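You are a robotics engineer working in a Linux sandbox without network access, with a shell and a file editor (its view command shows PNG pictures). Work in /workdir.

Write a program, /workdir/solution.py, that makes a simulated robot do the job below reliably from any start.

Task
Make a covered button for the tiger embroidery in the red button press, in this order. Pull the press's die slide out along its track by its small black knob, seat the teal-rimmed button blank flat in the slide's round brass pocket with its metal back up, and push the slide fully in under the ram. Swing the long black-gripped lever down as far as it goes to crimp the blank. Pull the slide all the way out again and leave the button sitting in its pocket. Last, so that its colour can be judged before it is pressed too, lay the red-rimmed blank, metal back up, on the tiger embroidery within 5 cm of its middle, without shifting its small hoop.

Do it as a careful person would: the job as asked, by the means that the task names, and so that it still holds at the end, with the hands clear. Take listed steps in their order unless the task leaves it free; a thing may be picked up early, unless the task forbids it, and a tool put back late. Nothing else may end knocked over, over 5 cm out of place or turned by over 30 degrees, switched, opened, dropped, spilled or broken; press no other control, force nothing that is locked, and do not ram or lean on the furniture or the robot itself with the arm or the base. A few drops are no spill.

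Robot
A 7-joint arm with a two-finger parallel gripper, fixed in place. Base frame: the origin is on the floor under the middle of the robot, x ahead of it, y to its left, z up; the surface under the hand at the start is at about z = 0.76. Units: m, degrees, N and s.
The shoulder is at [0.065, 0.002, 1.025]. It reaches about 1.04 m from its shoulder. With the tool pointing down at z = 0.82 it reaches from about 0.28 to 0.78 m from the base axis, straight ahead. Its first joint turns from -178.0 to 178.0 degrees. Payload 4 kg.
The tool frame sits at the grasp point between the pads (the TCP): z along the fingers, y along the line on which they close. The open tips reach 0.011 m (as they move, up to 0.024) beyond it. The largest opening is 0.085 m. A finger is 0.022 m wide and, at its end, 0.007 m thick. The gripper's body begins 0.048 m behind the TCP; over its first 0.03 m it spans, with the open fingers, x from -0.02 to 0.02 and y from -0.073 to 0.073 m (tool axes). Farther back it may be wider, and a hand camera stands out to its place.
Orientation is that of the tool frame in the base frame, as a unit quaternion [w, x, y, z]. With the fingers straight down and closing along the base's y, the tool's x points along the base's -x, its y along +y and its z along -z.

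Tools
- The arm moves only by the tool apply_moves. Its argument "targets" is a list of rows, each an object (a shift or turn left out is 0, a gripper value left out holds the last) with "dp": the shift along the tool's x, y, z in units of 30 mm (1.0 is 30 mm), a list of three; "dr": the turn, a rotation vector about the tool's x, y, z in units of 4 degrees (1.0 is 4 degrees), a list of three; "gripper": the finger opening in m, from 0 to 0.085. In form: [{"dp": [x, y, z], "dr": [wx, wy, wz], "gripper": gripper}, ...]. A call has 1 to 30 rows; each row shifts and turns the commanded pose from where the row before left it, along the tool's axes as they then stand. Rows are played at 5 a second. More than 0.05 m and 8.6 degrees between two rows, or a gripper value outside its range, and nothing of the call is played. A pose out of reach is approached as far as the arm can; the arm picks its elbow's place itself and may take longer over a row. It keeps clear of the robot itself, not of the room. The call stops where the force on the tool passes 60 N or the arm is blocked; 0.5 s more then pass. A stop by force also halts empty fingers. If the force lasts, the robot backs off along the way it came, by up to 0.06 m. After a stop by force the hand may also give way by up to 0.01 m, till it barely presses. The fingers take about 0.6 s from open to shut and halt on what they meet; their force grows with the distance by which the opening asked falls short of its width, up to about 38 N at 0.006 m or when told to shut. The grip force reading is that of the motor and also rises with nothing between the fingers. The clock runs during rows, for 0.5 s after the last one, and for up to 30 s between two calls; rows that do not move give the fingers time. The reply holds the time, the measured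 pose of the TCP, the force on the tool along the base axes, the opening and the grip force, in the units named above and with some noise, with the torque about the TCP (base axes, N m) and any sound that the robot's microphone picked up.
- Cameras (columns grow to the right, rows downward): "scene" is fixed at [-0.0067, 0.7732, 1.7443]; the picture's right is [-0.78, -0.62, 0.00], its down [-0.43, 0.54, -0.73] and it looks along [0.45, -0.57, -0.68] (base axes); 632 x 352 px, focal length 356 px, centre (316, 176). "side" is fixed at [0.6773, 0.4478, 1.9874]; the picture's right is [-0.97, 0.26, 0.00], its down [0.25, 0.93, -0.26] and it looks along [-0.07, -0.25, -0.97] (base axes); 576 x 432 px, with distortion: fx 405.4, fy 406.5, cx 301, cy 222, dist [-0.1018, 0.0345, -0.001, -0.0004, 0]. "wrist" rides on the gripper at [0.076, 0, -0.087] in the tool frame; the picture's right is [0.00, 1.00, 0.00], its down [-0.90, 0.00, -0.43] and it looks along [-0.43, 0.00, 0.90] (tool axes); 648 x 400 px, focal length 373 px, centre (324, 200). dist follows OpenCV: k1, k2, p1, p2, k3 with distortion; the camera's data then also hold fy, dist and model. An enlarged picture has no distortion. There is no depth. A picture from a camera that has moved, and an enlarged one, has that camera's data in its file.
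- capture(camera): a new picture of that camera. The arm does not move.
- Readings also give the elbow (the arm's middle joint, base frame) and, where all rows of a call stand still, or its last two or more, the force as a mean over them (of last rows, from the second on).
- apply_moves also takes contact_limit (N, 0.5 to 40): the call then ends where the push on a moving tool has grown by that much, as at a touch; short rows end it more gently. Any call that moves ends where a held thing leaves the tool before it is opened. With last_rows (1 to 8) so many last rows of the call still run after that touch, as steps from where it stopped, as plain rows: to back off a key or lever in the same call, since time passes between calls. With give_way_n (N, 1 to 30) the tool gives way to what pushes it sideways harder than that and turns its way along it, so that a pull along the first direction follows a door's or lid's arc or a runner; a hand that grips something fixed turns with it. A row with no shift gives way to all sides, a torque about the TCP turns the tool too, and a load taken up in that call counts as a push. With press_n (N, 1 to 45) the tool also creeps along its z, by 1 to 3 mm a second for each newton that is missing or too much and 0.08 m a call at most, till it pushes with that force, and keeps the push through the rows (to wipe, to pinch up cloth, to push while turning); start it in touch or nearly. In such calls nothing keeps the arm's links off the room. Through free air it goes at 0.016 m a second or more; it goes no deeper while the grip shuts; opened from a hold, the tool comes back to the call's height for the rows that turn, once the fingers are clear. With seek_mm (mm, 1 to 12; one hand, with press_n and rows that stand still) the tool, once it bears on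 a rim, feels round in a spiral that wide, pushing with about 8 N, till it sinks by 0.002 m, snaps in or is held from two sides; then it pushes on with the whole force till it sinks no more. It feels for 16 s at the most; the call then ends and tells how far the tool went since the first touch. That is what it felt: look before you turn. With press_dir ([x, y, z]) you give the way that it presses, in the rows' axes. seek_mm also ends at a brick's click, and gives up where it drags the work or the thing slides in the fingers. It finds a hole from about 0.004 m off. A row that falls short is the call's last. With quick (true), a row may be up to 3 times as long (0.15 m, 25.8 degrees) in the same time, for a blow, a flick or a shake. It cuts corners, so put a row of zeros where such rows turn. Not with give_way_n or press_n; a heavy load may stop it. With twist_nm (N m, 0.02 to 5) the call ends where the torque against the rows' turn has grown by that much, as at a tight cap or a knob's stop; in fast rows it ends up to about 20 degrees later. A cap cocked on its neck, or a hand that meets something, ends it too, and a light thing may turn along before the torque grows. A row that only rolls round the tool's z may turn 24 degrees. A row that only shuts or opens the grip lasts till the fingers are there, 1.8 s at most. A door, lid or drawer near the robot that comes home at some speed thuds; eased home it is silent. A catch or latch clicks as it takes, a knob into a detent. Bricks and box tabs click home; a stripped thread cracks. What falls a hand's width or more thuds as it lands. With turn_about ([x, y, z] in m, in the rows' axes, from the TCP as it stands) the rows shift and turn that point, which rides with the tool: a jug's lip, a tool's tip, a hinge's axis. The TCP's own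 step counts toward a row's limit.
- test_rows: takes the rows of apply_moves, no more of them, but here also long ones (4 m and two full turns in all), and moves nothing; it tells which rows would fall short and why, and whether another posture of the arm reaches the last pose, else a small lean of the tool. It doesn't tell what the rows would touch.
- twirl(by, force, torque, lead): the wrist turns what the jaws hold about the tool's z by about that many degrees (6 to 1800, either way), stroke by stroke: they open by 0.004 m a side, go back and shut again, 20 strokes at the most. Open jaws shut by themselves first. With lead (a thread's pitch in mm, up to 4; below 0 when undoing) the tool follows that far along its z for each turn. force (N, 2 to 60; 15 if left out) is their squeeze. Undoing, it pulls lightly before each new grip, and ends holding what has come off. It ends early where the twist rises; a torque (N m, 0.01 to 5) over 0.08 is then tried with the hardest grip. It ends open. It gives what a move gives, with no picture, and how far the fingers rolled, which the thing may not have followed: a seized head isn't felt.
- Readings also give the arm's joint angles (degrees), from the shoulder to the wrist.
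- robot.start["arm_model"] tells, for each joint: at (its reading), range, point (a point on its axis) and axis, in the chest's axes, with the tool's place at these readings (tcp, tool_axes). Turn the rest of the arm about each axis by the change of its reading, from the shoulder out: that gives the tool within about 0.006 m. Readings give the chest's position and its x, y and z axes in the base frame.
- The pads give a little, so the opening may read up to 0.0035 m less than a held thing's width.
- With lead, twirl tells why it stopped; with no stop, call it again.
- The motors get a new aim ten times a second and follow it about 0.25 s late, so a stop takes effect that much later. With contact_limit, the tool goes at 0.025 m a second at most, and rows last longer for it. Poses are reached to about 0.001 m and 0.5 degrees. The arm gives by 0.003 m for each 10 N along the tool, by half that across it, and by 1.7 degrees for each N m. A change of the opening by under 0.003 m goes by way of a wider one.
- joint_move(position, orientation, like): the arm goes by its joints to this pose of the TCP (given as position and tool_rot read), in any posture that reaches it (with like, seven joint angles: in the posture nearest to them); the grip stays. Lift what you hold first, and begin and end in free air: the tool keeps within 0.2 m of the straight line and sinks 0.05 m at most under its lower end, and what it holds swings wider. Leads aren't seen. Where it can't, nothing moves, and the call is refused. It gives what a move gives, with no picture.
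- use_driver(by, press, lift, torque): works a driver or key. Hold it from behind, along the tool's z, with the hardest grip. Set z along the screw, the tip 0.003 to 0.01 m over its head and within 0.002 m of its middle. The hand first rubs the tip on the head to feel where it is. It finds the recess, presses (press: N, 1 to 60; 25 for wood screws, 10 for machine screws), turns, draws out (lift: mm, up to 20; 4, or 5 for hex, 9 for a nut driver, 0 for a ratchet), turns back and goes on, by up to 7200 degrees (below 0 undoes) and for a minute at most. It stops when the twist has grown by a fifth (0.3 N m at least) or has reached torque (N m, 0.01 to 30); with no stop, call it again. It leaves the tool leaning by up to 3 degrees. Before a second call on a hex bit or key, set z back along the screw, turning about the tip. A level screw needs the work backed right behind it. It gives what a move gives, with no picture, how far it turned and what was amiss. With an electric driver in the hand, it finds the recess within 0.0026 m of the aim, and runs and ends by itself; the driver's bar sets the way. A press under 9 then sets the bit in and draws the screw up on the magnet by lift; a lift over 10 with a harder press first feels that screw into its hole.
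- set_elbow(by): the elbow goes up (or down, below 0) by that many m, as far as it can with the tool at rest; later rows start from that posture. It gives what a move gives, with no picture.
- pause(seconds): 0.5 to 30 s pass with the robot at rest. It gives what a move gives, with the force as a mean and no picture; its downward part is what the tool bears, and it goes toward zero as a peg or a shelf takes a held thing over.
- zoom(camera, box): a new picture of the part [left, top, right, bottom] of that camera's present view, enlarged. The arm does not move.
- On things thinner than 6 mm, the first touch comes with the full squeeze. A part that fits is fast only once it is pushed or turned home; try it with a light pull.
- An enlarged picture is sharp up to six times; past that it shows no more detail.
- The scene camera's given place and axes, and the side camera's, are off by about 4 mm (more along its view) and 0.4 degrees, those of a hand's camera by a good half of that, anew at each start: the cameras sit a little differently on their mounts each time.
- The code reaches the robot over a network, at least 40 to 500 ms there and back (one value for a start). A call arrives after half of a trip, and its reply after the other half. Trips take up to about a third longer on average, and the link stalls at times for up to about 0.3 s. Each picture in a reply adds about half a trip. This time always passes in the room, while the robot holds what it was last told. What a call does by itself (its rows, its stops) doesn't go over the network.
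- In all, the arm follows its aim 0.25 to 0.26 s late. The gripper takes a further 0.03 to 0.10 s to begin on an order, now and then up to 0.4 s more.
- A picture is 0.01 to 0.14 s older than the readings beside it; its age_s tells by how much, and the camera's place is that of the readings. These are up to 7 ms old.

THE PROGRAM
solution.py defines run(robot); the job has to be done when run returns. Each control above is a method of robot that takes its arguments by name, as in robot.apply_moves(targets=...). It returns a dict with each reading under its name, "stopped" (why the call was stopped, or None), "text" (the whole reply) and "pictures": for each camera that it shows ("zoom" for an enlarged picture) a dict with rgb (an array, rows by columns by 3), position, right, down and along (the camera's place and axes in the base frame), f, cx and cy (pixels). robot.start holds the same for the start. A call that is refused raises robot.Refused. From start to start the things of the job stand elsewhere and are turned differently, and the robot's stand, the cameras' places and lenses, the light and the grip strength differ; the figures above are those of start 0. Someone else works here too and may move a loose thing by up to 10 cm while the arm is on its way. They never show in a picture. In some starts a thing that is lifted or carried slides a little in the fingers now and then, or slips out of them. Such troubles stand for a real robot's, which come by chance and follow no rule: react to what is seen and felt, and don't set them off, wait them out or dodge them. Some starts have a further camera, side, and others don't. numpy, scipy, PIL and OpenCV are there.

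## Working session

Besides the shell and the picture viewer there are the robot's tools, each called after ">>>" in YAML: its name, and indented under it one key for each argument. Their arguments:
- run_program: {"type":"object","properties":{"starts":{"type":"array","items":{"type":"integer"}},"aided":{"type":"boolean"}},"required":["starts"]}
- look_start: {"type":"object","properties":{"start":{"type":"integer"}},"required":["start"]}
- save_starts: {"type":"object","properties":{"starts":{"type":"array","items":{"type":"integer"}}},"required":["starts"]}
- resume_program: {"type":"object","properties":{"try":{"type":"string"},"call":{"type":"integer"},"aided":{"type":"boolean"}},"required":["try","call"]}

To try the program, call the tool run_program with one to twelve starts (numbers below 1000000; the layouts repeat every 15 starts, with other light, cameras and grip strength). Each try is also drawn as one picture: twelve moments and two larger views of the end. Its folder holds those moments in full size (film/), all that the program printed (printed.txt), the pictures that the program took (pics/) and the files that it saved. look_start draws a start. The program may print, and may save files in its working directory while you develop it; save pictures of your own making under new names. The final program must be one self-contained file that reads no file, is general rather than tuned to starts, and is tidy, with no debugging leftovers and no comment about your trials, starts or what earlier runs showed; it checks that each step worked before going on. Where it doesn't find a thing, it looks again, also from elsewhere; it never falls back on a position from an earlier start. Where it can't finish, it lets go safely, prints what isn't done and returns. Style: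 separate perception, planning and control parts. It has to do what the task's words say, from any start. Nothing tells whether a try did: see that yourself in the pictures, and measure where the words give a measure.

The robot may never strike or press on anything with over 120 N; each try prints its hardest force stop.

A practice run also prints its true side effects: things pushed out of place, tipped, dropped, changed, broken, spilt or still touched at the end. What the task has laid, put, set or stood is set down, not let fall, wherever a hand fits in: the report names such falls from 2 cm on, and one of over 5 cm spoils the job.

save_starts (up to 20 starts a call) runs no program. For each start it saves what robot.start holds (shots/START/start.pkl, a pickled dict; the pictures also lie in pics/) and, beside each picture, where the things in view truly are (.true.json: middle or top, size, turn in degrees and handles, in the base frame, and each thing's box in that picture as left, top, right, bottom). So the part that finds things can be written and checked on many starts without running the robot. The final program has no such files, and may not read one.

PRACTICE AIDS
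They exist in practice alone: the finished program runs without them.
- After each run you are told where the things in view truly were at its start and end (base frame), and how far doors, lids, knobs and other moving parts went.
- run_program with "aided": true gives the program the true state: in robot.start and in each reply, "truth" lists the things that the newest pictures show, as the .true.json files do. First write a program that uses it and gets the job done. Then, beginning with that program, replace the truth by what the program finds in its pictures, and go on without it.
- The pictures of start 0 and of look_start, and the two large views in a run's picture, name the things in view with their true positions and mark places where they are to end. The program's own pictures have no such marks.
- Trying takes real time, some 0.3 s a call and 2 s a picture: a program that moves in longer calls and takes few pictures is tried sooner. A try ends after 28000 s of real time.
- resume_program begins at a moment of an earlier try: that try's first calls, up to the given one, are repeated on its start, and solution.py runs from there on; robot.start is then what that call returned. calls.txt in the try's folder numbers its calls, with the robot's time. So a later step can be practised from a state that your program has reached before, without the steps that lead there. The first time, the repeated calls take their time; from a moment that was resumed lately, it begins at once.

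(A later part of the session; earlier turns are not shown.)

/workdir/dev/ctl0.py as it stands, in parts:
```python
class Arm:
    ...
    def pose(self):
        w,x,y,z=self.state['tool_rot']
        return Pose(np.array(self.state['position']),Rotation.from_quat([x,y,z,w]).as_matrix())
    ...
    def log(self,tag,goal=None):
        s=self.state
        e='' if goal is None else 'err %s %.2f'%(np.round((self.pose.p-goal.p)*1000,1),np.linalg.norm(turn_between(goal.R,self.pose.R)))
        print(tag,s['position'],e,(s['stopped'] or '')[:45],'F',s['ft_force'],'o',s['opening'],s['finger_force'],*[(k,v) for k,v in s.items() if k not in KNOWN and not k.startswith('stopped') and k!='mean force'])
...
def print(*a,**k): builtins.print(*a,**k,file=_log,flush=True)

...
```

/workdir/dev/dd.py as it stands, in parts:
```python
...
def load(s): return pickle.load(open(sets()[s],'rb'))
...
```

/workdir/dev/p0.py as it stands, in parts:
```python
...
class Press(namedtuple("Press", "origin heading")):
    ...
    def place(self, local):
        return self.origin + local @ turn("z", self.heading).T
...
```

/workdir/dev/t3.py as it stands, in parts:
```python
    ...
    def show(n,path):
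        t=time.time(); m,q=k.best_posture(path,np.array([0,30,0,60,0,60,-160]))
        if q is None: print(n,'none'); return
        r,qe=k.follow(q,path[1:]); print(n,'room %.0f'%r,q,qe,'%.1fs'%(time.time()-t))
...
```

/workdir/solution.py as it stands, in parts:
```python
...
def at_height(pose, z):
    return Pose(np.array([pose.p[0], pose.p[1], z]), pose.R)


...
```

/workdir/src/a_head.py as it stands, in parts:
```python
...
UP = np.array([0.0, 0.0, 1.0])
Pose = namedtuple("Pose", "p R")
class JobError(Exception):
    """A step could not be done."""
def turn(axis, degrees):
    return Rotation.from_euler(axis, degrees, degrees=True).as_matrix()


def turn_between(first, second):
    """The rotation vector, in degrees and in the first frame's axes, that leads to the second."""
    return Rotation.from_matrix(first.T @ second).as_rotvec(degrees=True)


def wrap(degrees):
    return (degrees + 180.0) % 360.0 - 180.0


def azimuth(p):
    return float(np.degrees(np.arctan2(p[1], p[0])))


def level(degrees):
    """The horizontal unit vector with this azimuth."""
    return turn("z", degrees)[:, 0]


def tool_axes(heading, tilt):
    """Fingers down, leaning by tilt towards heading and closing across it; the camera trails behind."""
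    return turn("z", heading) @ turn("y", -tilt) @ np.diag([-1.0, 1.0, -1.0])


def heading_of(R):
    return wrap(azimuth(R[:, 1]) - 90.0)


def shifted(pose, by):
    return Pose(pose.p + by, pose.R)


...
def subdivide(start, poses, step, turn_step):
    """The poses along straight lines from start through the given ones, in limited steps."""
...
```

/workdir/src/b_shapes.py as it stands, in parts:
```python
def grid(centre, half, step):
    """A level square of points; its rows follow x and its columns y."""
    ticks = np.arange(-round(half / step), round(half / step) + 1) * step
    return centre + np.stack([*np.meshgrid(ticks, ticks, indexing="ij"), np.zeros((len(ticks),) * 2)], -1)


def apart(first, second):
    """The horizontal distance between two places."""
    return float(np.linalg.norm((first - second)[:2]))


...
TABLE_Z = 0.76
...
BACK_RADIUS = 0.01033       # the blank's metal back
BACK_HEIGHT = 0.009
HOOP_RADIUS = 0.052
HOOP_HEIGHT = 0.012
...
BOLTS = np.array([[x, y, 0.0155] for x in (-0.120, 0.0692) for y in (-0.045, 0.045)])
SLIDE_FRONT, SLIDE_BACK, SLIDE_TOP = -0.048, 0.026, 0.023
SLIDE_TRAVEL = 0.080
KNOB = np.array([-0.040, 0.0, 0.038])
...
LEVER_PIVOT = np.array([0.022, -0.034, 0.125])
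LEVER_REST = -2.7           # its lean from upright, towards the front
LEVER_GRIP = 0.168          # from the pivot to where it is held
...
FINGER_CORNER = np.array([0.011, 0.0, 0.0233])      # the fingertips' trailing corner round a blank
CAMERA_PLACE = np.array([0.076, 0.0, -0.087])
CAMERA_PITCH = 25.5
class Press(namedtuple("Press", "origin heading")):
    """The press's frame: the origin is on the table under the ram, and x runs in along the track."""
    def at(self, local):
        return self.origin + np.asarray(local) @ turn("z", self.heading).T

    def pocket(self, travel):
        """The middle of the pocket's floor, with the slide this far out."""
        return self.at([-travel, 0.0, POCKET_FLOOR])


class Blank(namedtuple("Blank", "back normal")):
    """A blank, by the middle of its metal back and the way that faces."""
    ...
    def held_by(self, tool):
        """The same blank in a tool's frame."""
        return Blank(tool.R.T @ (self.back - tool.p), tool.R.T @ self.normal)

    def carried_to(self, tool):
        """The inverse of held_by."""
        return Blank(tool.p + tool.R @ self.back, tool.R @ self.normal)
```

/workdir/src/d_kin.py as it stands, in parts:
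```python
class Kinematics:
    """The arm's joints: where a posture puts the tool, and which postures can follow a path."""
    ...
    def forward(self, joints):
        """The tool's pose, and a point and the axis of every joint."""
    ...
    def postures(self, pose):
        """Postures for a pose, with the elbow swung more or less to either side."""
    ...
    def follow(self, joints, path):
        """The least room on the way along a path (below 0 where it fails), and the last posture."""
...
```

```bash
cd /workdir && sed -i 's/^SLIDE_FRONT, SLIDE_BACK, SLIDE_TOP = .*/SLIDE_FRONT, SLIDE_BACK, SLIDE_TOP = -0.0522, 0.026, 0.023/' src/b_shapes.py && cat > src/c_see.py <<'E'


# ======================================================================================
# Perception
# ======================================================================================

MOUNT_SPREAD = np.array([0.002, 0.002, 0.003, 0.25, 0.25, 0.25])


class Camera(namedtuple("Camera", "position axes f centre")):
    """A pinhole camera; the columns of axes are its right, down and along."""

    def depth(self, points):
        return (points - self.position) @ self.axes[:, 2]

    def project(self, points):
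        local = (points - self.position) @ self.axes
        return self.centre + self.f * local[..., :2] / np.maximum(local[..., 2:], 1e-6)

    def hit(self, pixels, point, normal=UP):
        """Where the rays of pixels meet a plane."""
        flat = (pixels - self.centre) / self.f
        rays = np.concatenate([flat, np.ones_like(flat[..., :1])], -1) @ self.axes.T
        return self.position + rays * ((point - self.position) @ normal / (rays @ normal))[..., None]

    def remounted(self, mount):
        """The camera shifted by mount[:3] and turned by mount[3:], in its own axes."""
        return self._replace(position=self.position + self.axes @ mount[:3],
                             axes=self.axes @ Rotation.from_rotvec(mount[3:], degrees=True).as_matrix())


class View:
    """A picture with its camera. Tints are log ratios of colours, which light and shade hardly change."""

    def __init__(self, picture, mount):
        axes = Rotation.from_matrix(np.array([picture["right"], picture["down"], picture["along"]]).T)
        self.stated = Camera(np.array(picture["position"]), axes.as_matrix(), picture["f"],
                             np.array([picture["cx"], picture["cy"]]) - 0.5)
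        self.camera = self.stated.remounted(mount)
        self.rgb = picture["rgb"].astype(np.float32)
        self.size = np.array(self.rgb.shape[1::-1])
        self.light = np.log(self.rgb.mean(2) + 8.0)
        r, g, b = np.moveaxis(np.log(self.rgb + 8.0), 2, 0)
        self.tint = {"teal": g - r, "yellow": g - b, "brown": r - b, "red": r - g - np.maximum(g - b, 0.0)}

    def shows(self, points):
        pixels = self.camera.project(points)
        return ((pixels >= 0) & (pixels <= self.size - 1)).all(-1)

    def sample(self, image, points):
        """An image of this view, read where a table of points appears."""
        return read(image, self.camera.project(points))

    def plane(self, z, step):
        """A grid on a level plane that spans about what the picture shows."""
        middle = self.camera.hit(self.size / 2, z * UP)
        return grid(middle, 0.55 * self.size[0] * self.camera.depth(middle) / self.camera.f, step)


def read(image, pixels):
    u, v = np.moveaxis(np.clip(pixels, -1e4, 1e4).astype(np.float32), -1, 0)
    return cv2.remap(image, u, v, cv2.INTER_LINEAR, borderMode=cv2.BORDER_REPLICATE)


def mean_over(mask):
    return (mask / mask.sum()).astype(np.float32)


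def ring_excess(image, step, ring, other, sectors):
    """By how much a ring round each pixel exceeds another ring, sector by sector, the least first."""
    x, y, _ = np.moveaxis(grid(np.zeros(3), np.max([ring, other]), step), 2, 0)
    radius, sector = np.hypot(x, y), np.floor(np.arctan2(y, x) / (2 * np.pi) * sectors) % sectors
    excess = []
    for number in range(sectors):
        first, second = (mean_over((sector == number) & (radius >= low) & (radius <= high))
                         for low, high in (ring, other))
        excess.append(cv2.filter2D(image, -1, first - second))
    return np.sort(excess, 0)


def peaks(scores, points, least):
    """The points at the local maxima above a score, the best first."""
    top = (scores == ndimage.maximum_filter(scores, 15)) & (scores > least)
    return list(points[top][np.argsort(-scores[top])])


def plate_pattern(heading, step):
    """Weights that favour a red plate with rails and a slide on it, and nothing red around."""
    x, y, _ = np.moveaxis(np.abs(grid(np.zeros(3), 0.16, step) @ turn("z", heading) + [-0.2, 0, 0]), 2, 0)
    x = 0.2 - x
    plate = (x > -0.135) & (x < 0.030) & (y < 0.055)
    rails = plate & (x > -0.127) & (np.abs(y - 0.031) < 0.0035)
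    slide = plate & (x > SLIDE_FRONT) & (y < 0.0275)
    border = (x > -0.150) & (x < 0.030) & (y < 0.070) & ~plate
    return mean_over(plate & ~rails & ~slide) - (mean_over(rails) + mean_over(slide) + mean_over(border)) / 3


def match_press(view, near, reach, headings, step):
    """The press whose plate fits the picture best, or None if none fits."""
    points = grid(np.array([near[0], near[1], TABLE_Z + BOLTS[0, 2]]), reach + 0.16, step)
    red = np.clip(2 * view.sample(view.tint["red"], points) - 0.2, 0, 1) * view.shows(points)
    best, press = 0.5, None
    for heading in headings:
        pattern = plate_pattern(heading, step)
        scores = cv2.matchTemplate(red.astype(np.float32), pattern, cv2.TM_CCORR)
        row, column = np.add(np.unravel_index(scores.argmax(), scores.shape), len(pattern) // 2)
        if scores.max() > best:
            best, press = scores.max(), Press(np.array([*points[row, column, :2], TABLE_Z]), float(heading))
    return press


def spot_press(view):
    """The press, roughly, in a picture from high up; or None."""
    red = cv2.morphologyEx((view.tint["red"] > 0.35).astype(np.uint8), cv2.MORPH_CLOSE, np.ones((5, 5)))
    count, _, stats, middles = cv2.connectedComponentsWithStats(red)
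    if count < 2:
        return None
    near = view.camera.hit(middles[1 + stats[1:, cv2.CC_STAT_AREA].argmax()], TABLE_Z * UP)
    return match_press(view, near, 0.14, np.arange(-180, 180, 3), 0.003)


def find_bolts(view, press, reach):
    """(camera, bolt's number, pixel) for each bolt head that shows within reach of its place."""
    step = 0.0005
    radius = np.linalg.norm(grid(np.zeros(3), 0.007, step), axis=2)
    head, collar = radius < 0.003, (radius > 0.005) & (radius < 0.007)
    found = []
    for number, bolt in enumerate(press.at(BOLTS)):
        points = grid(bolt, 0.007 + reach, step)
        red = np.maximum(view.sample(view.tint["red"], points), 0)
        scores = cv2.matchTemplate(red, mean_over(collar) - mean_over(head), cv2.TM_CCORR)
        row, column = np.unravel_index(scores.argmax(), scores.shape)
        window = np.s_[row:row + len(radius), column:column + len(radius)]
        red, points = red[window], points[window]
        plate, metal = np.median(red[collar]), np.median(red[head])
        if (view.shows(points).all() and plate - metal > 0.3
                and np.percentile(red[collar], 25) > (plate + metal) / 2):
            weights = np.clip(((plate - red) / (plate - metal) - 0.3) / 0.4, 0, 1) * (radius < 0.0053)
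            found.append((view.stated, number, view.camera.project(np.tensordot(mean_over(weights), points))))
    return found


def fit_press(press, sightings):
    """The press, and the error of the camera's mount, that explain all sightings of the bolts."""
    def unpack(x):
        return Press(x[:3], x[3]), x[4:] * MOUNT_SPREAD

    def misfit(x):
        guess, mount = unpack(x)
        bolts = guess.at(BOLTS)
        errors = [(camera.remounted(mount).project(bolts[number]) - pixel) / 0.4
                  for camera, number, pixel in sightings]
        return np.concatenate([*errors, x[4:], [(x[2] - TABLE_Z) / 0.0007]])

    return unpack(least_squares(misfit, np.r_[press.origin, press.heading, np.zeros(6)], loss="soft_l1",
                                f_scale=2.0, x_scale=[0.001] * 3 + [1.0] * 7).x)


def slide_travel(view, press):
    """How far the slide is out, from its ends against the red plate; None if they don't show."""
    x, lanes = np.arange(-0.145, 0.04, 0.0002), np.r_[-21:-14, 15:22] / 1000.0
    points = press.at(np.stack(np.broadcast_arrays(x[:, None], lanes, SLIDE_TOP), -1))
    red = np.median(np.clip(view.sample(view.tint["red"], points), 0.1, 0.6), 1)
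    rise = 30 * ndimage.gaussian_filter1d(red, 6, order=1) * view.shows(points).all(1)
    travels = np.arange(-0.005, SLIDE_TRAVEL + 0.005, 0.0001)
    front, back = -np.interp(SLIDE_FRONT - travels, x, rise), np.interp(SLIDE_BACK - travels, x, rise)
    rough = travels[(front + back).argmax()]
    edge = (back if rough > SLIDE_TRAVEL / 2 else front) * (np.abs(travels - rough) < 0.005)
    return float(travels[edge.argmax()]) if edge.max() > 0.3 else None


def spot_hoop(view):
    """The middle of the small hoop's cloth, from its wooden ring; or None."""
    step, ring = 0.002, HOOP_RADIUS + np.array([-0.002, 0.002])
    points = view.plane(TABLE_Z + HOOP_HEIGHT, step)
    brown = view.sample(view.tint["brown"], points)
    inner, outer = (ring_excess(brown, step, ring, ring + gap, 12)[2:6].mean(0) for gap in (-0.007, 0.008))
    found = peaks(np.minimum(inner, outer) * view.shows(points), points, 0.08)
    return found[0] if found else None


def spot_blanks(view, colour):
    """Places on the table that may hold a blank of this colour: small dark rings, the likeliest first."""
    step, rim, around, inside = 0.0015, (0.011, 0.014), (0.017, 0.021), (0.003, 0.008)
    points = view.plane(TABLE_Z + BACK_HEIGHT, step)
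    dark = -view.sample(view.light, points)
    ring = np.minimum(ring_excess(dark, step, rim, around, 8)[:4].mean(0),
                      2 * ring_excess(dark, step, rim, inside, 8)[:4].mean(0))
    tinted = ring_excess(view.sample(view.tint[colour], points), step, rim, around, 8)[:6].mean(0)
    return peaks(np.minimum(ring, 5 * tinted) * view.shows(points), points, 0.15)


def back_outlines(view, colour, size):
    """The outlines of the metal backs, about size pixels in radius, that a rim of this colour encloses."""
    rims = (cv2.GaussianBlur(view.tint[colour], (0, 0), size / 30) > 0.3).astype(np.uint8)
    contours, tree = cv2.findContours(rims, cv2.RETR_CCOMP, cv2.CHAIN_APPROX_NONE)
    metal = view.rgb[..., 0 if colour == "teal" else 1]
    steps = np.linspace(-1, 1, 41) * max(2.5, 0.08 * size)
    for contour, links in zip(contours, tree[0] if contours else []):
        if links[3] < 0 or len(contour) < 20:
            continue
        middle, lengths, _ = cv2.fitEllipse(contour)
        if 0.7 < max(lengths) / (2 * size) < 1.4 and cv2.contourArea(contour) > 0.7 * np.prod(lengths):
            points = contour[np.linspace(0, len(contour), 60, endpoint=False).astype(int), 0].astype(float)
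            outward = (points - middle) / np.linalg.norm(points - middle, axis=1, keepdims=True)
            profiles = read(metal, points[:, None] + steps[:, None] * outward[:, None])
            inner, outer = profiles[:, :4].mean(1, keepdims=True), profiles[:, -4:].mean(1, keepdims=True)
            share = np.clip((profiles - outer) / np.maximum(inner - outer, 1.0), 0, 1).mean(1)
            yield points + (steps[0] + share * np.ptp(steps))[:, None] * outward


def fit_back(camera, outline, near):
    """The blank whose back has this outline, or None if no circle of that size has."""
    def unpack(x):
        return Blank(x[:3], Rotation.from_rotvec([*x[3:], 0.0], degrees=True).apply(UP))

    def misfit(x):
        blank = unpack(x)
        radii = np.linalg.norm(camera.hit(outline, *blank) - blank.back, axis=1)
        return np.r_[(radii - BACK_RADIUS) / 0.0002, x[3:] / 10.0]

    fit = least_squares(misfit, np.r_[camera.hit(outline.mean(0), near), 0.0, 0.0],
                        x_scale=[0.001] * 3 + [1.0] * 2, loss="soft_l1")
    return unpack(fit.x) if np.median(np.abs(fit.fun)) < 1.5 else None


def find_blank(view, colour, near):
    """The blank of this colour, metal back up, that is nearest to a place; or None."""
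    size = view.camera.f * BACK_RADIUS / view.camera.depth(near)
    blanks = [fit_back(view.camera, outline, near) for outline in back_outlines(view, colour, size)]
    return min(filter(None, blanks), key=lambda blank: np.linalg.norm(blank.back - near), default=None)


def at_level(view, blank, z):
    """The blank moved along its line of sight to a known height of its back."""
    return blank._replace(back=view.camera.hit(view.camera.project(blank.back), z * UP))


def table_tints(view, place):
    """The table's colour around a thing."""
    points = grid(place, 0.04, 0.004)
    return {name: np.median(view.sample(view.tint[name], points)) for name in ("teal", "yellow")}


def bare_table(view, tints):
    """The mask of a picture's smooth parts that have the table's colour."""
    stain = np.hypot(*(cv2.GaussianBlur(view.tint[name], (0, 0), 1.0) - tint for name, tint in tints.items()))
    edges = ndimage.gaussian_gradient_magnitude(view.light, 1.0)
    return ((stain < 0.13) & (edges < 0.04) & (view.light > np.log(50.0))).astype(np.float32)


class FreeSpace:
    """Tells which points are in free air: those behind which some picture shows the bare table."""

    def __init__(self, views, blank):
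        tints = table_tints(views[0], blank.foot)
        self.masks = [(view, bare_table(view, tints)) for view in views]

    def holds(self, points):
        return np.any([(view.sample(mask, points[None])[0] > 0.5) & view.shows(points)
                       for view, mask in self.masks], 0)
E
cat > src/f_poses.py <<'E'


def look_pose(target, heading, tilt, distance):
    """The tool's pose that has the target in the middle of the hand's picture."""
    R = tool_axes(heading, tilt)
    return Pose(target - distance * R @ turn("y", -CAMERA_PITCH)[:, 2] - R @ CAMERA_PLACE, R)


def views_from_above(target, distance):
    """Poses that look at a place from above, or as nearly so as the arm may manage; the best first."""
    return [look_pose(target, azimuth(target) + spin, tilt, distance)
            for tilt, spins in ((-CAMERA_PITCH, (180, 130, -130)), (-10, (180, 90, -90)), (15, (40, -40)))
            for spin in spins]


def survey_poses(first_side):
    """Poses that show the whole table: from high up, and then piece by piece from nearer."""
    for bearing in (60, 20, -20, -60, -100):
        yield look_pose(0.56 * level(first_side * bearing) + TABLE_Z * UP, first_side * bearing + 180, -33.5, 0.68)
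    for radius, tilt, sweep in ((0.36, -CAMERA_PITCH, first_side), (0.70, -45.0, -first_side)):
        for bearing in sweep * np.arange(-105, 106, 30):
            yield look_pose(radius * level(bearing) + TABLE_Z * UP, bearing + 180, tilt, 0.48)


def press_views(press):
    """Three lists of poses to choose from: over the press's front, from its side, and from low down."""
    side = 1 if wrap(press.heading - azimuth(press.origin)) > 0 else -1
    return [[look_pose(press.at([-0.025, 0.0, 0.02]), press.heading + side * spin, tilt, distance)
             for spin, tilt in choices]
            for distance, choices in ((0.30, ((40, 15), (35, 25), (30, 32), (-40, 15), (-30, 32))),
                                      (0.27, ((0, 36), (10, 36), (-10, 36))),
                                      (0.31, ((0, 8), (0, 14), (0, 20), (0, 26), (15, 20))))]


def slide_views(press):
    """Poses that show the slide at any travel."""
    return [look_pose(press.at([-0.055, 0.0, SLIDE_TOP]), press.heading + spin, tilt, 0.25)
            for tilt in (10, 18, 26) for spin in (0, 10, -10)]


def before_press(press, R):
    """The pose from which the hand goes down to the slide."""
    return Pose(press.at([-0.16, 0.0, 0.18]), R)


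def knob_pose(press, travel):
    R = tool_axes(press.heading, 30.0)
    return Pose(press.at(KNOB - [travel, 0.0, 0.0]) - 0.017 * R[:, 2], R)


def lever_pose(press, angle):
    """The hold on the lever's grip, swung by an angle. The hand turns little, so the grip rolls in it."""
    R = tool_axes(press.heading, 55.0 + angle / 9.0)
    grip = press.at(LEVER_PIVOT + LEVER_GRIP * turn("y", -(angle + LEVER_REST))[:, 2])
    return Pose(grip - 0.008 * R[:, 2], R)


def lever_angle(press, tool):
    """The lever's angle, from the pose of the tool that holds it."""
    arm = (tool.p + 0.008 * tool.R[:, 2] - press.at(LEVER_PIVOT)) @ turn("z", press.heading)
    return float(np.degrees(np.arctan2(-arm[0], arm[2]))) - LEVER_REST


def backed_off(pose, distance):
    return shifted(pose, -distance * pose.R[:, 2])


def grasp_pose(foot, heading, tilt):
    """The fingertips round a blank, just clear of what it lies on."""
    R = tool_axes(heading, tilt)
    return Pose(foot + 0.0015 * UP - 0.0065 * level(heading) - R @ FINGER_CORNER, R)


def laying_pose(held, foot, heading):
    """The tool's pose that lays a held blank flat at a place."""
    tilt = np.degrees(np.arctan2(-held.normal[0], -held.normal[2]))
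    R = tool_axes(heading, np.clip(tilt, 5.0, 35.0))
    return Pose(foot - R @ held.foot, R)


def hand_points():
    """Points on the outside of the half-open hand and its camera, in the tool frame."""
    boxes = [((-0.013, 0.013), (0.021, 0.030), (0.020, 0.005)),
             ((-0.013, 0.013), (0.021, 0.040), (0.005, -0.015)),
             ((-0.020, 0.020), (0.021, 0.060), (-0.020, -0.045)),
             ((-0.035, 0.035), (0.030, 0.075), (-0.050, -0.090)),
             ((0.050, 0.100), (0.010, 0.050), (-0.070, -0.090))]
    half = np.vstack([np.stack(np.meshgrid(*(np.linspace(*span, 3) for span in box)), -1).reshape(-1, 3)
                      for box in boxes])
    return np.vstack([half, half * [1, -1, 1]])


def crowding(free_space, pose):
    """How much of the hand may meet something at a pose; its low parts count most."""
    points = pose.p + hand_points() @ pose.R.T
    return float(np.sum(~free_space.holds(points) * np.interp(points[:, 2] - TABLE_Z, [0.02, 0.10], [1.0, 0.15])))


def grasp_choices(free_space, foot, tilt, heading_now):
    """Grasps of a blank, those with the most room and the least turning first."""
    grasps = [grasp_pose(foot, heading, tilt) for heading in np.arange(-180, 180, 10)]
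    return sorted(grasps, key=lambda grasp: crowding(free_space, grasp)
                  + 0.004 * abs(wrap(heading_of(grasp.R) - heading_now)))
E
python3 - <<'E'
import re
s=open('/workdir/src/d_kin.py').read()
print(s[:200])
E
```

```text
class Kinematics:
    """The arm's joints: where a posture puts the tool, and which postures can follow a path."""

    def __init__(self, start):
        model = start["arm_model"]
        chest, a
```

```bash
cd /workdir && python3 - <<'E'
s=open('src/c_see.py').read()
s=s.replace('''    x, y, _ = np.moveaxis(np.abs(grid(np.zeros(3), 0.16, step) @ turn("z", heading) + [-0.2, 0, 0]), 2, 0)
    x = 0.2 - x
''','''    points = grid(np.zeros(3), 0.16, step) @ turn("z", heading)
    x, y = points[..., 0], np.abs(points[..., 1])
''')
open('src/c_see.py','w').write(s)
s=open('src/d_kin.py').read()
s='''

# ======================================================================================
# Planning
# ======================================================================================

AMPLE_ROOM = 12.0           # to the joints' ends
CROSSING_HEIGHT = 0.17      # of the tool over the table: above the clutter
Route = namedtuple("Route", "cost posture way")
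'''+s
open('src/d_kin.py','w').write(s)
E
cat > src/e_route.py <<'E'


def safe_height(press, p):
    """The least height for the tool to cross at a place; over the lever if that may be near."""
    near_lever = press is None or apart(p, press.at(LEVER_PIVOT * [1, 0, 1])) < 0.11
    return TABLE_Z + (LEVER_TOP + 0.08 if near_lever else CROSSING_HEIGHT)


def crossings(start, goal, press):
    """Ways from one pose to another at a safe height: turning the short way, and the long way."""
    parts = np.linspace(0.0, 1.0, 9)
    places = start.p + parts[:, None] * (goal.p - start.p)
    radii = np.hypot(places[:, 0], places[:, 1])
    places[:, :2] *= np.maximum(1.0, 0.95 * np.interp(parts, [0, 1], radii[[0, -1]]) / (radii + 1e-6))[:, None]
    height = max(safe_height(press, place) for place in places)
    places[:, 2] = np.interp(parts, [0, 1], np.maximum(places[[0, -1], 2], height))
    short = wrap(heading_of(goal.R) - heading_of(start.R))
    lean = turn_between(start.R, turn("z", -short) @ goal.R)
    for spin in (short, short - np.copysign(360.0, short)):
        yield [Pose(place, turn("z", part * spin) @ start.R
                    @ Rotation.from_rotvec(part * lean, degrees=True).as_matrix())
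               for part, place in zip(parts, places)] + [goal]


def best_crossing(kinematics, joints, legs, press):
    """(room, way): the better way from a posture to the first of some legs, judged with all of them.

    A leg is a list of poses that are followed in straight lines; a crossing leads to each leg.
    """
    best = (-1.0, None)
    for way in crossings(kinematics.forward(joints)[0], legs[0][0], press):
        room, last = kinematics.follow(joints, way + legs[0][1:])
        if room > 0 and legs[1:]:
            room = min(room, best_crossing(kinematics, last, legs[1:], press)[0])
        if room > best[0]:
            best = (room, way)
        if room >= AMPLE_ROOM:
            break
    return best


def staging_pose(pose):
    """A place high up and near the robot, where the arm is free to change its posture."""
    return Pose(0.45 * level(azimuth(pose.p)) + (TABLE_Z + 0.34) * UP, tool_axes(heading_of(pose.R), 0.0))


def routes(kinematics, joints, legs, press):
    """The routes to the first leg: a direct one, and if that is tight, those with a change of posture."""
    def tightness(room):
        return 2.0 * max(0.0, 1.0 - room / AMPLE_ROOM)

    room, way = best_crossing(kinematics, joints, legs, press)
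    if way:
        yield Route(tightness(room), None, way)
    if room < AMPLE_ROOM / 2 and all(any(True for _ in kinematics.postures(leg[-1])) for leg in legs):
        for posture in kinematics.postures(staging_pose(legs[0][0])):
            room, way = best_crossing(kinematics, posture, legs, press)
            if way:
                effort = np.abs(posture - joints).max() / 1000.0 + abs(posture[2]) / 500.0
                yield Route(1.0 + effort + tightness(room), posture, way)


def choose_route(kinematics, joints, options, press):
    """(route, legs) for the cheapest of the options, which are pairs of a cost and legs; or None."""
    best, best_cost = None, np.inf
    for cost, legs in sorted(options, key=lambda option: option[0]):
        if cost >= best_cost:
            break
        for route in routes(kinematics, joints, legs, press):
            if cost + route.cost < best_cost:
                best, best_cost = (route, legs), cost + route.cost
    return best


def in_order(legs):
    """Options for single legs, of which the earlier are liked better."""
    return [(0.2 * number, [leg]) for number, leg in enumerate(legs)]
E
cat > src/g_control.py <<'E'


# ======================================================================================
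# Control
# ======================================================================================

WIDE_OPEN, HALF_OPEN, SHUT = 0.085, 0.040, 0.0


class Arm:
    """Moves the tool along poses, and keeps the newest readings."""

    def __init__(self, robot):
        self.robot = robot
        self.readings = robot.start
        self.kinematics = Kinematics(robot.start)

    @property
    def pose(self):
        w, x, y, z = self.readings["tool_rot"]
        return Pose(np.array(self.readings["position"]), Rotation.from_quat([x, y, z, w]).as_matrix())

    @property
    def force(self):
        return np.array(self.readings["ft_force"])

    def holds(self, width):
        return abs(self.readings["opening"] - width) < 0.004 and self.readings["finger_force"] > 5.0

    def play(self, poses, step, start=None, **limits):
        """Go through the poses in steps; returns why the tool stopped early, or None."""
        last, rows = start or self.pose, []
        for pose in subdivide(last, poses, step, 7.0):
            rows.append({"dp": (last.R.T @ (pose.p - last.p) / 0.03).tolist(),
                         "dr": (turn_between(last.R, pose.R) / 4.0).tolist()})
            last = pose
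        for first in range(0, len(rows), 30):
            self.readings = self.robot.apply_moves(targets=rows[first:first + 30], **limits)
            if self.readings["stopped"]:
                return self.readings["stopped"]
        return None

    def move(self, poses, step=0.03, **options):
        """A move that is to meet nothing."""
        why = self.play(poses, step, **options)
        if why:
            raise JobError(f"the arm was stopped ({why})")

    def feel(self, pose, newtons, step=0.002):
        """A slow move that ends at a touch; tells whether it did."""
        return self.play([pose], step, contact_limit=newtons) is not None

    def settle(self, pose):
        """Take out what is left of the error at a pose."""
        for _ in range(3):
            if np.linalg.norm(pose.p - self.pose.p) < 0.0004:
                break
            self.move([shifted(self.pose, 0.55 * (pose.p - self.pose.p))])

    def grip(self, opening):
        self.readings = self.robot.apply_moves(targets=[{"gripper": opening}])

    def reach(self, options, press):
        """Go to the start of the best option's legs; returns them, or None if there is no way to any."""
        choice = choose_route(self.kinematics, np.array(self.readings["joint angles"]), options, press)
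        if choice is None:
            return None
        route, legs = choice
        if route.posture is not None:
            self.change_posture(route.posture, press)
        self.move(route.way, 0.04)
        return legs

    def change_posture(self, posture, press):
        self.move(next(crossings(self.pose, Pose(staging_pose(self.pose).p, self.pose.R), press)), 0.04)
        goal = self.kinematics.forward(posture)[0]
        x, y, z, w = Rotation.from_matrix(goal.R).as_quat()
        try:
            self.readings = self.robot.joint_move(position=goal.p.tolist(), orientation=[w, x, y, z],
                                                  like=posture.tolist())
        except self.robot.Refused as refusal:
            raise JobError(f"the arm can't change its posture ({refusal})") from None


class Eye:
    """Takes pictures with the hand's camera, and keeps what is known of the error of its mount."""

    def __init__(self, arm):
        self.arm = arm
        self.mount = np.zeros(6)
        first = View(arm.readings["pictures"]["wrist"], self.mount)
        self.size, tool = first.size, arm.pose
        self.on_tool = first.stated._replace(position=tool.R.T @ (first.stated.position - tool.p),
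                                             axes=tool.R.T @ first.stated.axes)

    def look(self):
        self.arm.readings = self.arm.robot.capture(camera="wrist")
        return View(self.arm.readings["pictures"]["wrist"], self.mount)

    def zoom(self, place, height):
        """An enlarged picture round a place, about this many metres high there."""
        tool = self.arm.pose
        place = tool.R.T @ (place - tool.p)
        part = np.clip(self.on_tool.f * height / max(self.on_tool.depth(place), 0.05) / self.size[1], 1 / 6, 1)
        half = part * self.size / 2
        middle = np.clip(self.on_tool.project(place), half, self.size - half)
        box = [int(edge) for edge in (*(middle - half), *(middle + half))]
        self.arm.readings = self.arm.robot.zoom(camera="wrist", box=box)
        return View(self.arm.readings["pictures"]["zoom"], self.mount)
E
python3 - <<'E'
import pickle
s=pickle.load(open('/workdir/shots/0/start.pkl','rb')); print(s.keys()); print(s['pictures'].keys())
E
head -30 runs/010_start4/calls.txt; tail -5 runs/010_start4/calls.txt
```

```text
dict_keys(['stopped', 'text', 'time', 'position', 'tool_rot', 'ft_force', 'moment', 'opening', 'finger_force', 'joint angles', 'elbow', 'chest position', 'chest axes', 'pictures', 'arm_model'])
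dict_keys(['scene', 'wrist', 'side'])
1 1.7 s apply_moves
2 9.4 s joint_move
3 13.0 s apply_moves
4 13.1 s capture
5 17.4 s apply_moves
6 17.5 s capture
7 21.8 s apply_moves
8 21.9 s capture
9 26.2 s apply_moves
10 26.3 s capture
11 32.3 s apply_moves
12 32.4 s capture
13 35.1 s apply_moves
14 35.3 s capture
15 38.1 s apply_moves
16 38.2 s capture
17 38.4 s zoom
18 45.1 s apply_moves
19 46.8 s apply_moves
20 46.9 s capture
21 47.0 s zoom
22 50.3 s apply_moves
23 50.4 s capture
24 50.5 s zoom
25 53.8 s apply_moves
26 53.9 s capture
27 54.1 s zoom
28 60.4 s apply_moves
29 60.5 s capture
30 60.7 s zoom
28 60.4 s apply_moves
29 60.5 s capture
30 60.7 s zoom
31 63.8 s apply_moves
32 63.9 s capture
```

```bash
cd /workdir && python3 - <<'E'
s=open('src/g_control.py').read()
s=s.replace('''    @property
    def pose(self):''','''    def call(self, control, **arguments):
        try:
            self.readings = {**self.readings, **getattr(self.robot, control)(**arguments)}
        except self.robot.Refused as refusal:
            raise JobError(f"{control} was refused ({refusal})") from None
        return self.readings

    @property
    def pose(self):''')
s=s.replace('''            self.readings = self.robot.apply_moves(targets=rows[first:first + 30], **limits)
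            if self.readings["stopped"]:
''','''            if self.call("apply_moves", targets=rows[first:first + 30], **limits)["stopped"]:
''')
s=s.replace('''self.readings = self.robot.apply_moves(targets=[{"gripper": opening}])''','''self.call("apply_moves", targets=[{"gripper": opening}])''')
a=s.index('        try:\n            self.readings = self.robot.joint_move'); b=s.index('class Eye')
s=s[:a]+'''        self.call("joint_move", position=goal.p.tolist(), orientation=[w, x, y, z], like=posture.tolist())


'''+s[b:]
s=s.replace('''        self.arm.readings = self.arm.robot.capture(camera="wrist")
        return View(self.arm.readings["pictures"]["wrist"], self.mount)''','''        return View(self.arm.call("capture", camera="wrist")["pictures"]["wrist"], self.mount)''')
s=s.replace('''        self.arm.readings = self.arm.robot.zoom(camera="wrist", box=box)
        return View(self.arm.readings["pictures"]["zoom"], self.mount)''','''        return View(self.arm.call("zoom", camera="wrist", box=box)["pictures"]["zoom"], self.mount)''')
open('src/g_control.py','w').write(s)
s=open('src/f_poses.py').read()
a=s.index('def grasp_choices')
s=s[:a]+'''def least_tilt(kinematics, foot, heading):
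    """The least lean of the hand with which the arm can lay a blank at a place."""
    for tilt in (15.0, 20.0, 25.0):
        above = shifted(grasp_pose(foot, heading, tilt), 0.12 * UP)
        if any(kinematics.room(posture) >= AMPLE_ROOM for posture in kinematics.postures(above)):
            return tilt
    return 30.0


def grasp_options(free_space, blank, tilt, tool, onward):
    """Options to pick a blank up and go on with it; those with room and little turning cost least."""
    for heading in range(-180, 180, 10):
        grasp = grasp_pose(blank.foot, heading, tilt)
        hover = shifted(grasp, 0.045 * UP)
        yield (crowding(free_space, grasp) + 0.003 * abs(wrap(heading - heading_of(tool.R))),
               [[hover, grasp, hover], onward(blank.held_by(grasp))])


def pocket_leg(press, held):
    laying = laying_pose(held, press.pocket(SLIDE_TRAVEL), press.heading)
    return [before_press(press, laying.R), shifted(laying, 0.042 * UP), laying]


def hoop_leg(hoop, held, spin):
    laying = laying_pose(held, hoop, azimuth(hoop) + spin)
    return [shifted(laying, 0.12 * UP - 0.03 * level(azimuth(hoop) + spin)), laying]
'''
open('src/f_poses.py','w').write(s)
E
cat > src/h_job.py <<'E'


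# ======================================================================================
# The job
# ======================================================================================

COLOURS = ("teal", "red")
CRIMP_FORCE = 32.0


class Job:
    """The steps of the job, and what is known of the things."""

    def __init__(self, robot):
        self.arm = Arm(robot)
        self.eye = Eye(self.arm)
        self.press = None
        self.sightings = []     # of the press's bolts
        self.travel = None      # of the slide
        self.places = {}        # where the press, the blanks and the hoop were last seen
        self.overviews = []
        self.held = None        # the blank in the fingers, in the tool frame

    def steps(self):
        return [("find the press", self.find_press),
                ("pull the slide out", lambda: self.move_slide(SLIDE_TRAVEL)),
                ("seat the teal blank in the pocket", self.seat_blank),
                ("push the slide in", lambda: self.move_slide(0.0)),
                ("crimp the blank", self.crimp),
                ("pull the slide out again", self.present_button),
                ("lay the red blank on the embroidery", self.lay_blank)]

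    def go(self, options, purpose):
        legs = self.arm.reach(options, self.press)
        if legs is None:
            raise JobError(f"the arm has no way to {purpose}")
        return legs[0]

    def go_to_view(self, poses):
        return self.arm.reach(in_order([pose] for pose in poses), self.press) is not None

    # Looking for things

    def search(self, names):
        """Look the table over until these things have been seen."""
        for pose in survey_poses(1 if azimuth(self.arm.pose.p) > 0 else -1):
            if all(name in self.places for name in names):
                return
            if self.go_to_view([pose]):
                self.note(self.eye.look())

    def note(self, view):
        """Keep the places of the things in a picture from high up that are not known yet."""
        self.overviews = [view] + self.overviews[:5]
        if self.press is None and (press := spot_press(view)):
            self.press, self.places["press"] = press, press.origin
        if "hoop" not in self.places and (hoop := spot_hoop(view)) is not None:
            self.places["hoop"] = hoop
        for colour in COLOURS:
            if colour not in self.places and (blank := self.confirm_blank(view, colour)):
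                self.places[colour] = blank.foot

    def confirm_blank(self, view, colour):
        """The blank of this colour in the present view, if an enlarged picture bears it out."""
        for place in spot_blanks(view, colour)[:2]:
            close = self.eye.zoom(place, 0.08)
            if blank := find_blank(close, colour, place):
                return at_level(close, blank, TABLE_Z + BACK_HEIGHT)._replace(normal=UP)
        return None

    def place_of(self, name):
        self.search([name])
        if name not in self.places:
            raise JobError(f"the {name}{' blank' * (name in COLOURS)} is not to be seen")
        return self.places[name]

    # The press

    def find_press(self):
        self.search(["press", "hoop", *COLOURS])
        self.place_of("press")
        for poses in reversed(press_views(self.press)):
            if self.go_to_view(poses):
                view = self.eye.look()
                if not self.sightings:
                    self.press = match_press(view, self.press.origin, 0.02, self.press.heading + np.arange(-6, 7),
                                             0.0015) or self.press
                self.refine_press(view)
        if len(self.sightings) < 6:
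            self.press, self.sightings = None, []
            del self.places["press"]
            raise JobError("too few of the press's bolts are to be seen")

    def refine_press(self, view):
        self.sightings += find_bolts(view, self.press, 0.005 if len(self.sightings) > 2 else 0.011)
        if len(self.sightings) > 2:
            self.press, self.eye.mount = fit_press(self.press, self.sightings)
            view.camera = view.stated.remounted(self.eye.mount)

    def look_at_slide(self):
        if not self.go_to_view(slide_views(self.press)):
            raise JobError("the arm has no way to look at the slide")
        view = self.eye.look()
        self.refine_press(view)
        self.travel = slide_travel(view, self.press)
        if self.travel is None:
            raise JobError("the slide is not to be seen")

    def move_slide(self, goal):
        """Take the slide by its knob to one end of its track."""
        arm = self.arm
        if self.travel is None:
            self.look_at_slide()
        hold = knob_pose(self.press, self.travel)
        beyond = knob_pose(self.press, goal + np.copysign(0.006, goal - SLIDE_TRAVEL / 2))
        front = before_press(self.press, hold.R)
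        self.go(in_order([[front, hold, beyond]]), "the slide's knob")
        self.travel = None
        arm.grip(HALF_OPEN)
        arm.move([backed_off(hold, 0.03)])
        arm.move([hold], 0.005, contact_limit=8)
        arm.settle(hold)
        arm.grip(SHUT)
        if not arm.holds(KNOB_WIDTH):
            raise JobError("the fingers missed the knob")
        at_stop = arm.feel(beyond, 8, 0.005)
        arm.grip(HALF_OPEN)
        arm.move([backed_off(arm.pose, 0.05), front])
        self.look_at_slide()
        if not at_stop or abs(self.travel - goal) > 0.003:
            raise JobError("the slide is not at the end of its track")

    def crimp(self):
        """Swing the lever down until it stops on the blank, and lead it back up."""
        arm, press = self.arm, self.press
        near = backed_off(lever_pose(press, 0), 0.10)
        front = shifted(near, -0.07 * level(press.heading))
        self.go(in_order([[front, near] + [lever_pose(press, angle) for angle in range(0, 100, 10)]]), "the lever")
        arm.grip(0.06)
        arm.move([near])
        arm.move([lever_pose(press, 0)], 0.01, contact_limit=10)
        arm.settle(lever_pose(press, 0))
        arm.grip(SHUT)
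        if not arm.holds(LEVER_WIDTH):
            raise JobError("the fingers missed the lever")
        angle, push = 0, 0.0
        for goal in (30, 55, 70, 78, *range(82, 104, 2)):
            self.swing(angle, goal)
            angle, push = goal, arm.force @ turn("z", press.heading) @ turn("y", -goal)[:, 0]
            if push > CRIMP_FORCE:
                break
        reached = lever_angle(press, arm.pose)
        self.swing(angle, 3)
        arm.grip(0.06)
        arm.move([backed_off(arm.pose, 0.10), front])
        if push <= CRIMP_FORCE or reached < 76:
            raise JobError("the lever did not come down to its stop")

    def swing(self, start, goal):
        angles = np.linspace(start, goal, 2 + abs(goal - start) // 4)
        self.arm.move([lever_pose(self.press, angle) for angle in angles[1:]], start=lever_pose(self.press, start))

    def blank_in_pocket(self):
        """Whether the teal blank lies flat in the pocket, in the present view."""
        seat = self.press.pocket(self.travel) + BACK_HEIGHT * UP
        view = self.eye.zoom(seat, 0.055)
        blank = find_blank(view, "teal", seat)
        return bool(blank) and blank.tilt < 8 and apart(at_level(view, blank, seat[2]).back, seat) < 0.003

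    def present_button(self):
        self.move_slide(SLIDE_TRAVEL)
        if not self.blank_in_pocket():
            raise JobError("the button is not in its pocket")

    # The blanks

    def look_down_on(self, colour):
        """The blank where it lies now, and the picture from above that shows it."""
        for _ in range(2):
            if self.go_to_view(views_from_above(self.place_of(colour), 0.35)):
                view = self.eye.look()
                if blank := self.confirm_blank(view, colour):
                    self.places[colour] = blank.foot
                    return blank, view
            del self.places[colour]
        raise JobError(f"the {colour} blank is not where it was seen")

    def pick_up(self, colour, tilt, onward):
        arm = self.arm
        arm.grip(WIDE_OPEN)
        blank, view = self.look_down_on(colour)
        free_space = FreeSpace([view] + self.overviews, blank)
        arm.grip(HALF_OPEN)
        hover, *_ = self.go(grasp_options(free_space, blank, tilt, arm.pose, onward), f"the {colour} blank")
        view = self.eye.zoom(blank.back, 0.06)
        seen = find_blank(view, colour, blank.back)
        if seen is None or apart(seen.back, blank.back) > 0.012:
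            raise JobError(f"the {colour} blank is no longer where it was")
        blank = at_level(view, seen, blank.back[2])._replace(normal=UP)
        grasp = grasp_pose(blank.foot, heading_of(hover.R), tilt)
        above = shifted(grasp, 0.014 * UP)
        arm.move([above], 0.005, contact_limit=4)
        arm.settle(above)
        if arm.feel(grasp, 3, 0.003) and arm.pose.p[2] > grasp.p[2] + 0.003:
            raise JobError("the fingers met something beside the blank")
        arm.settle(grasp)
        arm.grip(SHUT)
        view = self.eye.zoom(blank.back, 0.04)
        seen = find_blank(view, colour, blank.back)
        if seen is None or not arm.holds(2 * BLANK_RADIUS):
            raise JobError(f"the fingers missed the {colour} blank")
        self.held = at_level(view, seen, blank.back[2])._replace(normal=UP).held_by(arm.pose)
        arm.move([hover], 0.01)

    def check_hold(self, colour):
        """See where the blank sits in the fingers now."""
        expected = self.held.carried_to(self.arm.pose)
        view = self.eye.zoom(expected.back, 0.04)
        seen = find_blank(view, colour, expected.back)
        if seen is None or not self.arm.holds(2 * BLANK_RADIUS):
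            raise JobError(f"the {colour} blank has slipped")
        unmoved = at_level(view, seen, expected.back[2])._replace(normal=expected.normal)
        if apart(unmoved.back, expected.back) > 0.001 or seen.normal @ expected.normal < np.cos(np.radians(6)):
            self.held = seen.held_by(self.arm.pose)
        else:
            self.held = unmoved.held_by(self.arm.pose)

    def set_down(self, foot, heading, clearance):
        """Lower the held blank on to a place, from this far above it until something touches, and let go."""
        arm = self.arm
        laying = laying_pose(self.held, foot, heading)
        above = shifted(laying, clearance * UP)
        arm.move([above], 0.005, contact_limit=4)
        arm.settle(above)
        if not arm.feel(shifted(arm.pose, -(clearance + 0.008) * UP), 2.5, 0.001):
            raise JobError("there is nothing under the blank")
        arm.grip(HALF_OPEN)
        self.held = None
        arm.move([shifted(arm.pose, 0.045 * UP)], 0.01)

    def seat_blank(self):
        press = self.press
        if self.held is None:
            tilt = least_tilt(self.arm.kinematics, press.pocket(SLIDE_TRAVEL), press.heading)
            self.pick_up("teal", tilt, lambda held: pocket_leg(press, held))
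        _, hover, _ = self.go(in_order([pocket_leg(press, self.held)]), "the pocket")
        self.arm.move([hover], 0.015)
        view = self.eye.look()
        self.refine_press(view)
        self.travel = slide_travel(view, self.press) or self.travel
        self.check_hold("teal")
        self.set_down(self.press.pocket(self.travel), self.press.heading, POCKET_RIM - POCKET_FLOOR + 0.004)
        if not self.blank_in_pocket():
            raise JobError("the teal blank does not lie flat in the pocket")

    def lay_blank(self):
        hoop = self.place_of("hoop")
        if self.held is None:
            tilt = least_tilt(self.arm.kinematics, hoop, azimuth(hoop) + 30)
            self.pick_up("red", tilt, lambda held: hoop_leg(hoop, held, 30))
        self.go(in_order(hoop_leg(hoop, self.held, spin) for spin in (30, -30, 50, -50)), "the hoop")
        seen = spot_hoop(self.eye.look())
        if seen is None:
            del self.places["hoop"]
            raise JobError("the hoop is no longer where it was")
        hoop = self.places["hoop"] = seen
        self.check_hold("red")
        heading = heading_of(self.arm.pose.R)
        self.arm.move([shifted(laying_pose(self.held, hoop, heading), 0.035 * UP)], 0.015)
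        self.set_down(hoop, heading, 0.006)
        blank = find_blank(self.eye.zoom(hoop, 0.09), "red", hoop + BACK_HEIGHT * UP)
        if blank is None or blank.tilt > 20 or apart(blank.back, hoop) > 0.03:
            raise JobError("the red blank does not lie on the embroidery")

    # After a mishap, and at the end

    def stand_back(self):
        arm = self.arm
        if not (self.held and arm.holds(2 * BLANK_RADIUS)):
            self.held = None
            arm.grip(max(HALF_OPEN, min(arm.readings["opening"] + 0.02, WIDE_OPEN)))
        arm.play([backed_off(arm.pose, 0.05)], 0.01)
        arm.play([at_height(arm.pose, max(arm.pose.p[2], TABLE_Z + CROSSING_HEIGHT))], 0.03)


def run(robot):
    job = Job(robot)
    steps = job.steps()
    setbacks = 0
    while steps and setbacks < 4:
        name, step = steps[0]
        try:
            step()
            print(f"Done: {name}.")
            steps, setbacks = steps[1:], 0
        except JobError as error:
            print(f"Setback ({name}): {error}.")
            setbacks += 1
            job.stand_back()
    job.stand_back()
    for name, _ in steps:
        print(f"Not done: {name}.")
E
cat > dev/hooks.py <<'E'


# ---- development hooks ----
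import builtins as _b, time as _t
np.set_printoptions(suppress=True, precision=1, linewidth=220)
_log = open('log.txt', 'w')
def LOG(*a): _b.print(*a, file=_log, flush=True)
def print(*a):
    LOG('>>', *a)
    if not a[0].startswith('Done'): _b.print(*a)
_call = Arm.call
_n = [0]
def _logged(self, control, **k):
    r = _call(self, control, **k); _n[0] += 1
    ex = {a: b for a, b in k.items() if a not in ('targets', 'camera', 'position', 'orientation', 'like')}
    if 'targets' in k: ex['n'] = len(k['targets']); ex.update({'g': t['gripper'] for t in k['targets'] if 'gripper' in t})
    LOG('%3d %5.1f %s' % (_n[0], r['time'], control[:7]), ex, np.array(r['position']) * 1000, 'F', r['ft_force'], 'o', r['opening'], r['finger_force'], r['stopped'] or '', *[(a, b) for a, b in r.items() if 'sound' in a or 'hear' in a])
    if control in ('capture', 'zoom') and 'truth' in r:
        LOG('      truth', [(t['name'][:9], t.get('now', None), t.get('centre'), t.get('tilt')) for t in r['truth'] if t['name'] in ('button blank', 'die slide', 'tiger embroidery hoop')])
    return r
Arm.call = _logged
def _show(v):
    if isinstance(v, Blank): return 'Blank%s tilt %.1f' % (v.back * 1000, v.tilt)
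    if isinstance(v, Press): return 'Press%s %.2f' % (v.origin * 1000, v.heading)
    if isinstance(v, np.ndarray): return str(v * 1000) if v.shape != (6,) else '%s %s' % (v[:3] * 1000, np.round(v[3:] * 100))
    if isinstance(v, float): return '%.4f' % v
    if isinstance(v, (list, tuple)): return '[' + ', '.join(_show(x) for x in v[:4]) + ']'
    return str(v)
def _wrap(name):
    f = globals()[name]
    def g(*a, **k):
        v = f(*a, **k); LOG('      ', name, *[x for x in a if isinstance(x, str)], _show(v)); return v
    globals()[name] = g
for _name in ('spot_press', 'spot_hoop', 'spot_blanks', 'find_blank', 'at_level', 'fit_press', 'slide_travel', 'least_tilt', 'lever_angle'): _wrap(_name)
_choose = choose_route
def choose_route(kin, joints, options, press):
    t0 = _t.time(); options = list(options); v = _choose(kin, joints, options, press)
    if len(options) > 20: LOG('       costs', ' '.join('%d:%.1f' % (heading_of(o[1][0][0].R), o[0]) for o in options))
    LOG('       route', None if v is None else ('cost %.2f' % v[0].cost, v[0].posture, 'option', [i for i, o in enumerate(options) if o[1] is v[1]], 'heading %.0f' % heading_of(v[1][0][0].R)), '%.1fs' % (_t.time() - t0), 'q', joints)
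    return v
E
cat > build.py <<'E'
import sys,glob
s=''.join(open(f).read() for f in sorted(glob.glob('/workdir/src/[a-z]_*.py')))
for f in sys.argv[1:]: s+=open('/workdir/dev/'+f+'.py').read()
open('/workdir/solution.py','w').write(s); compile(s,'solution.py','exec'); print(len(s.splitlines()),'lines')
E
python3 build.py hooks && python3 -m pyflakes solution.py 2>&1 | head; python3 --version
```

```text
1152 lines
python3.13: No module named pyflakes
Python 3.13.15
```

>>> run_program:
  starts: [0]
  aided: true

```text
start 0: the program ran to its end; ended at 265 s after 153 calls; force stops 0; side effects: button blank red is still touched; picture: runs/011_start0/film.png
truly, at the start (base frame, m): die slide middle [0.849, 0.01, 0.78], slid to 0.0 (shut 0.0, open 0.08); button blank middle [0.306, 0.126, 0.767], turned 133.0 degrees; press die top [0.86, 0.01, 0.784], turned -90.0 degrees; press lever middle [0.887, -0.024, 0.984], turned to -0.0 degrees (shut 0.0, open 90.0); button blank middle [0.365, 0.408, 0.767], turned 71.0 degrees; tiger embroidery hoop middle [0.613, 0.565, 0.767], turned 10.0 degrees; winder crank middle [0.534, -0.03, 0.823], turned to 0.0 degrees (shut 0.0, open 360.0); winder chuck middle [0.565, 0.07, 0.806], turned to 0.0 degrees (shut 0.0, open 360.0)
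truly, at the end (base frame, m): die slide middle [0.769, 0.01, 0.78], slid to 0.08 (shut 0.0, open 0.08); button blank middle [0.779, 0.01, 0.793], turned -16.0 degrees; press die top [0.78, 0.01, 0.784], turned -90.0 degrees; press lever middle [0.887, -0.024, 0.984], turned to -0.0 degrees (shut 0.0, open 90.0); button blank middle [0.594, 0.498, 0.992], turned -86.0 degrees; tiger embroidery hoop middle [0.613, 0.565, 0.767], turned 10.0 degrees; parked thread middle [0.582, 0.535, 0.773]; parked thread middle [0.573, 0.537, 0.773]; parked thread middle [0.57, 0.539, 0.773]; linen cloth middle [0.586, 0.533, 0.764]; parked thread middle [0.669, 0.54, 0.772]; parked thread middle [0.628, 0.599, 0.772]; parked thread middle [0.642, 0.601, 0.77]; hoop thumb screw middle [0.58, 0.617, 0.769], turned to -0.0 degrees (shut -360.0, open 360.0); practice hoop middle [0.59, 0.352, 0.765], turned -70.0 degrees; thread offcut middle [0.598, 0.687, 0.76]
truly, parts that move: die slide slides from 0 (shut) to 80 (open) mm: 0 at the start, 0 to 80 on the way, 80 at the end; press lever turns from 0 (shut) to 90 (open) degrees: -0 at the start, -0 to 84.5 on the way, -0 at the end; winder crank turns from 0 (shut) to 360 (open) degrees: 0 at the start, 0 to 0 on the way, 0 at the end; winder chuck turns from 0 (shut) to 360 (open) degrees: 0 at the start, 0 to 0 on the way, 0 at the end; press ram slides from -1 (shut) to 31 (open) mm: 0 at the start, 0 to 28.2 on the way, 0 at the end; bobbin box lid turns from 0 (shut) to 100 (open) degrees: -0 at the start, -0 to -0 on the way, -0 at the end; practice hoop screw turns from -360 (shut) to 0 (open) degrees: 0 at the start, 0 to 0 on the way, 0 at the end; hoop thumb screw turns from -360 (shut) to 360 (open) degrees: -0 at the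 start, -0 to -0 on the way, -0 at the end
Setback (lay the red blank on the embroidery): the red blank has slipped.
Setback (lay the red blank on the embroidery): the red blank has slipped.
Setback (lay the red blank on the embroidery): the red blank has slipped.
Setback (lay the red blank on the embroidery): the red blank has slipped.
Not done: lay the red blank on the embroidery.
```

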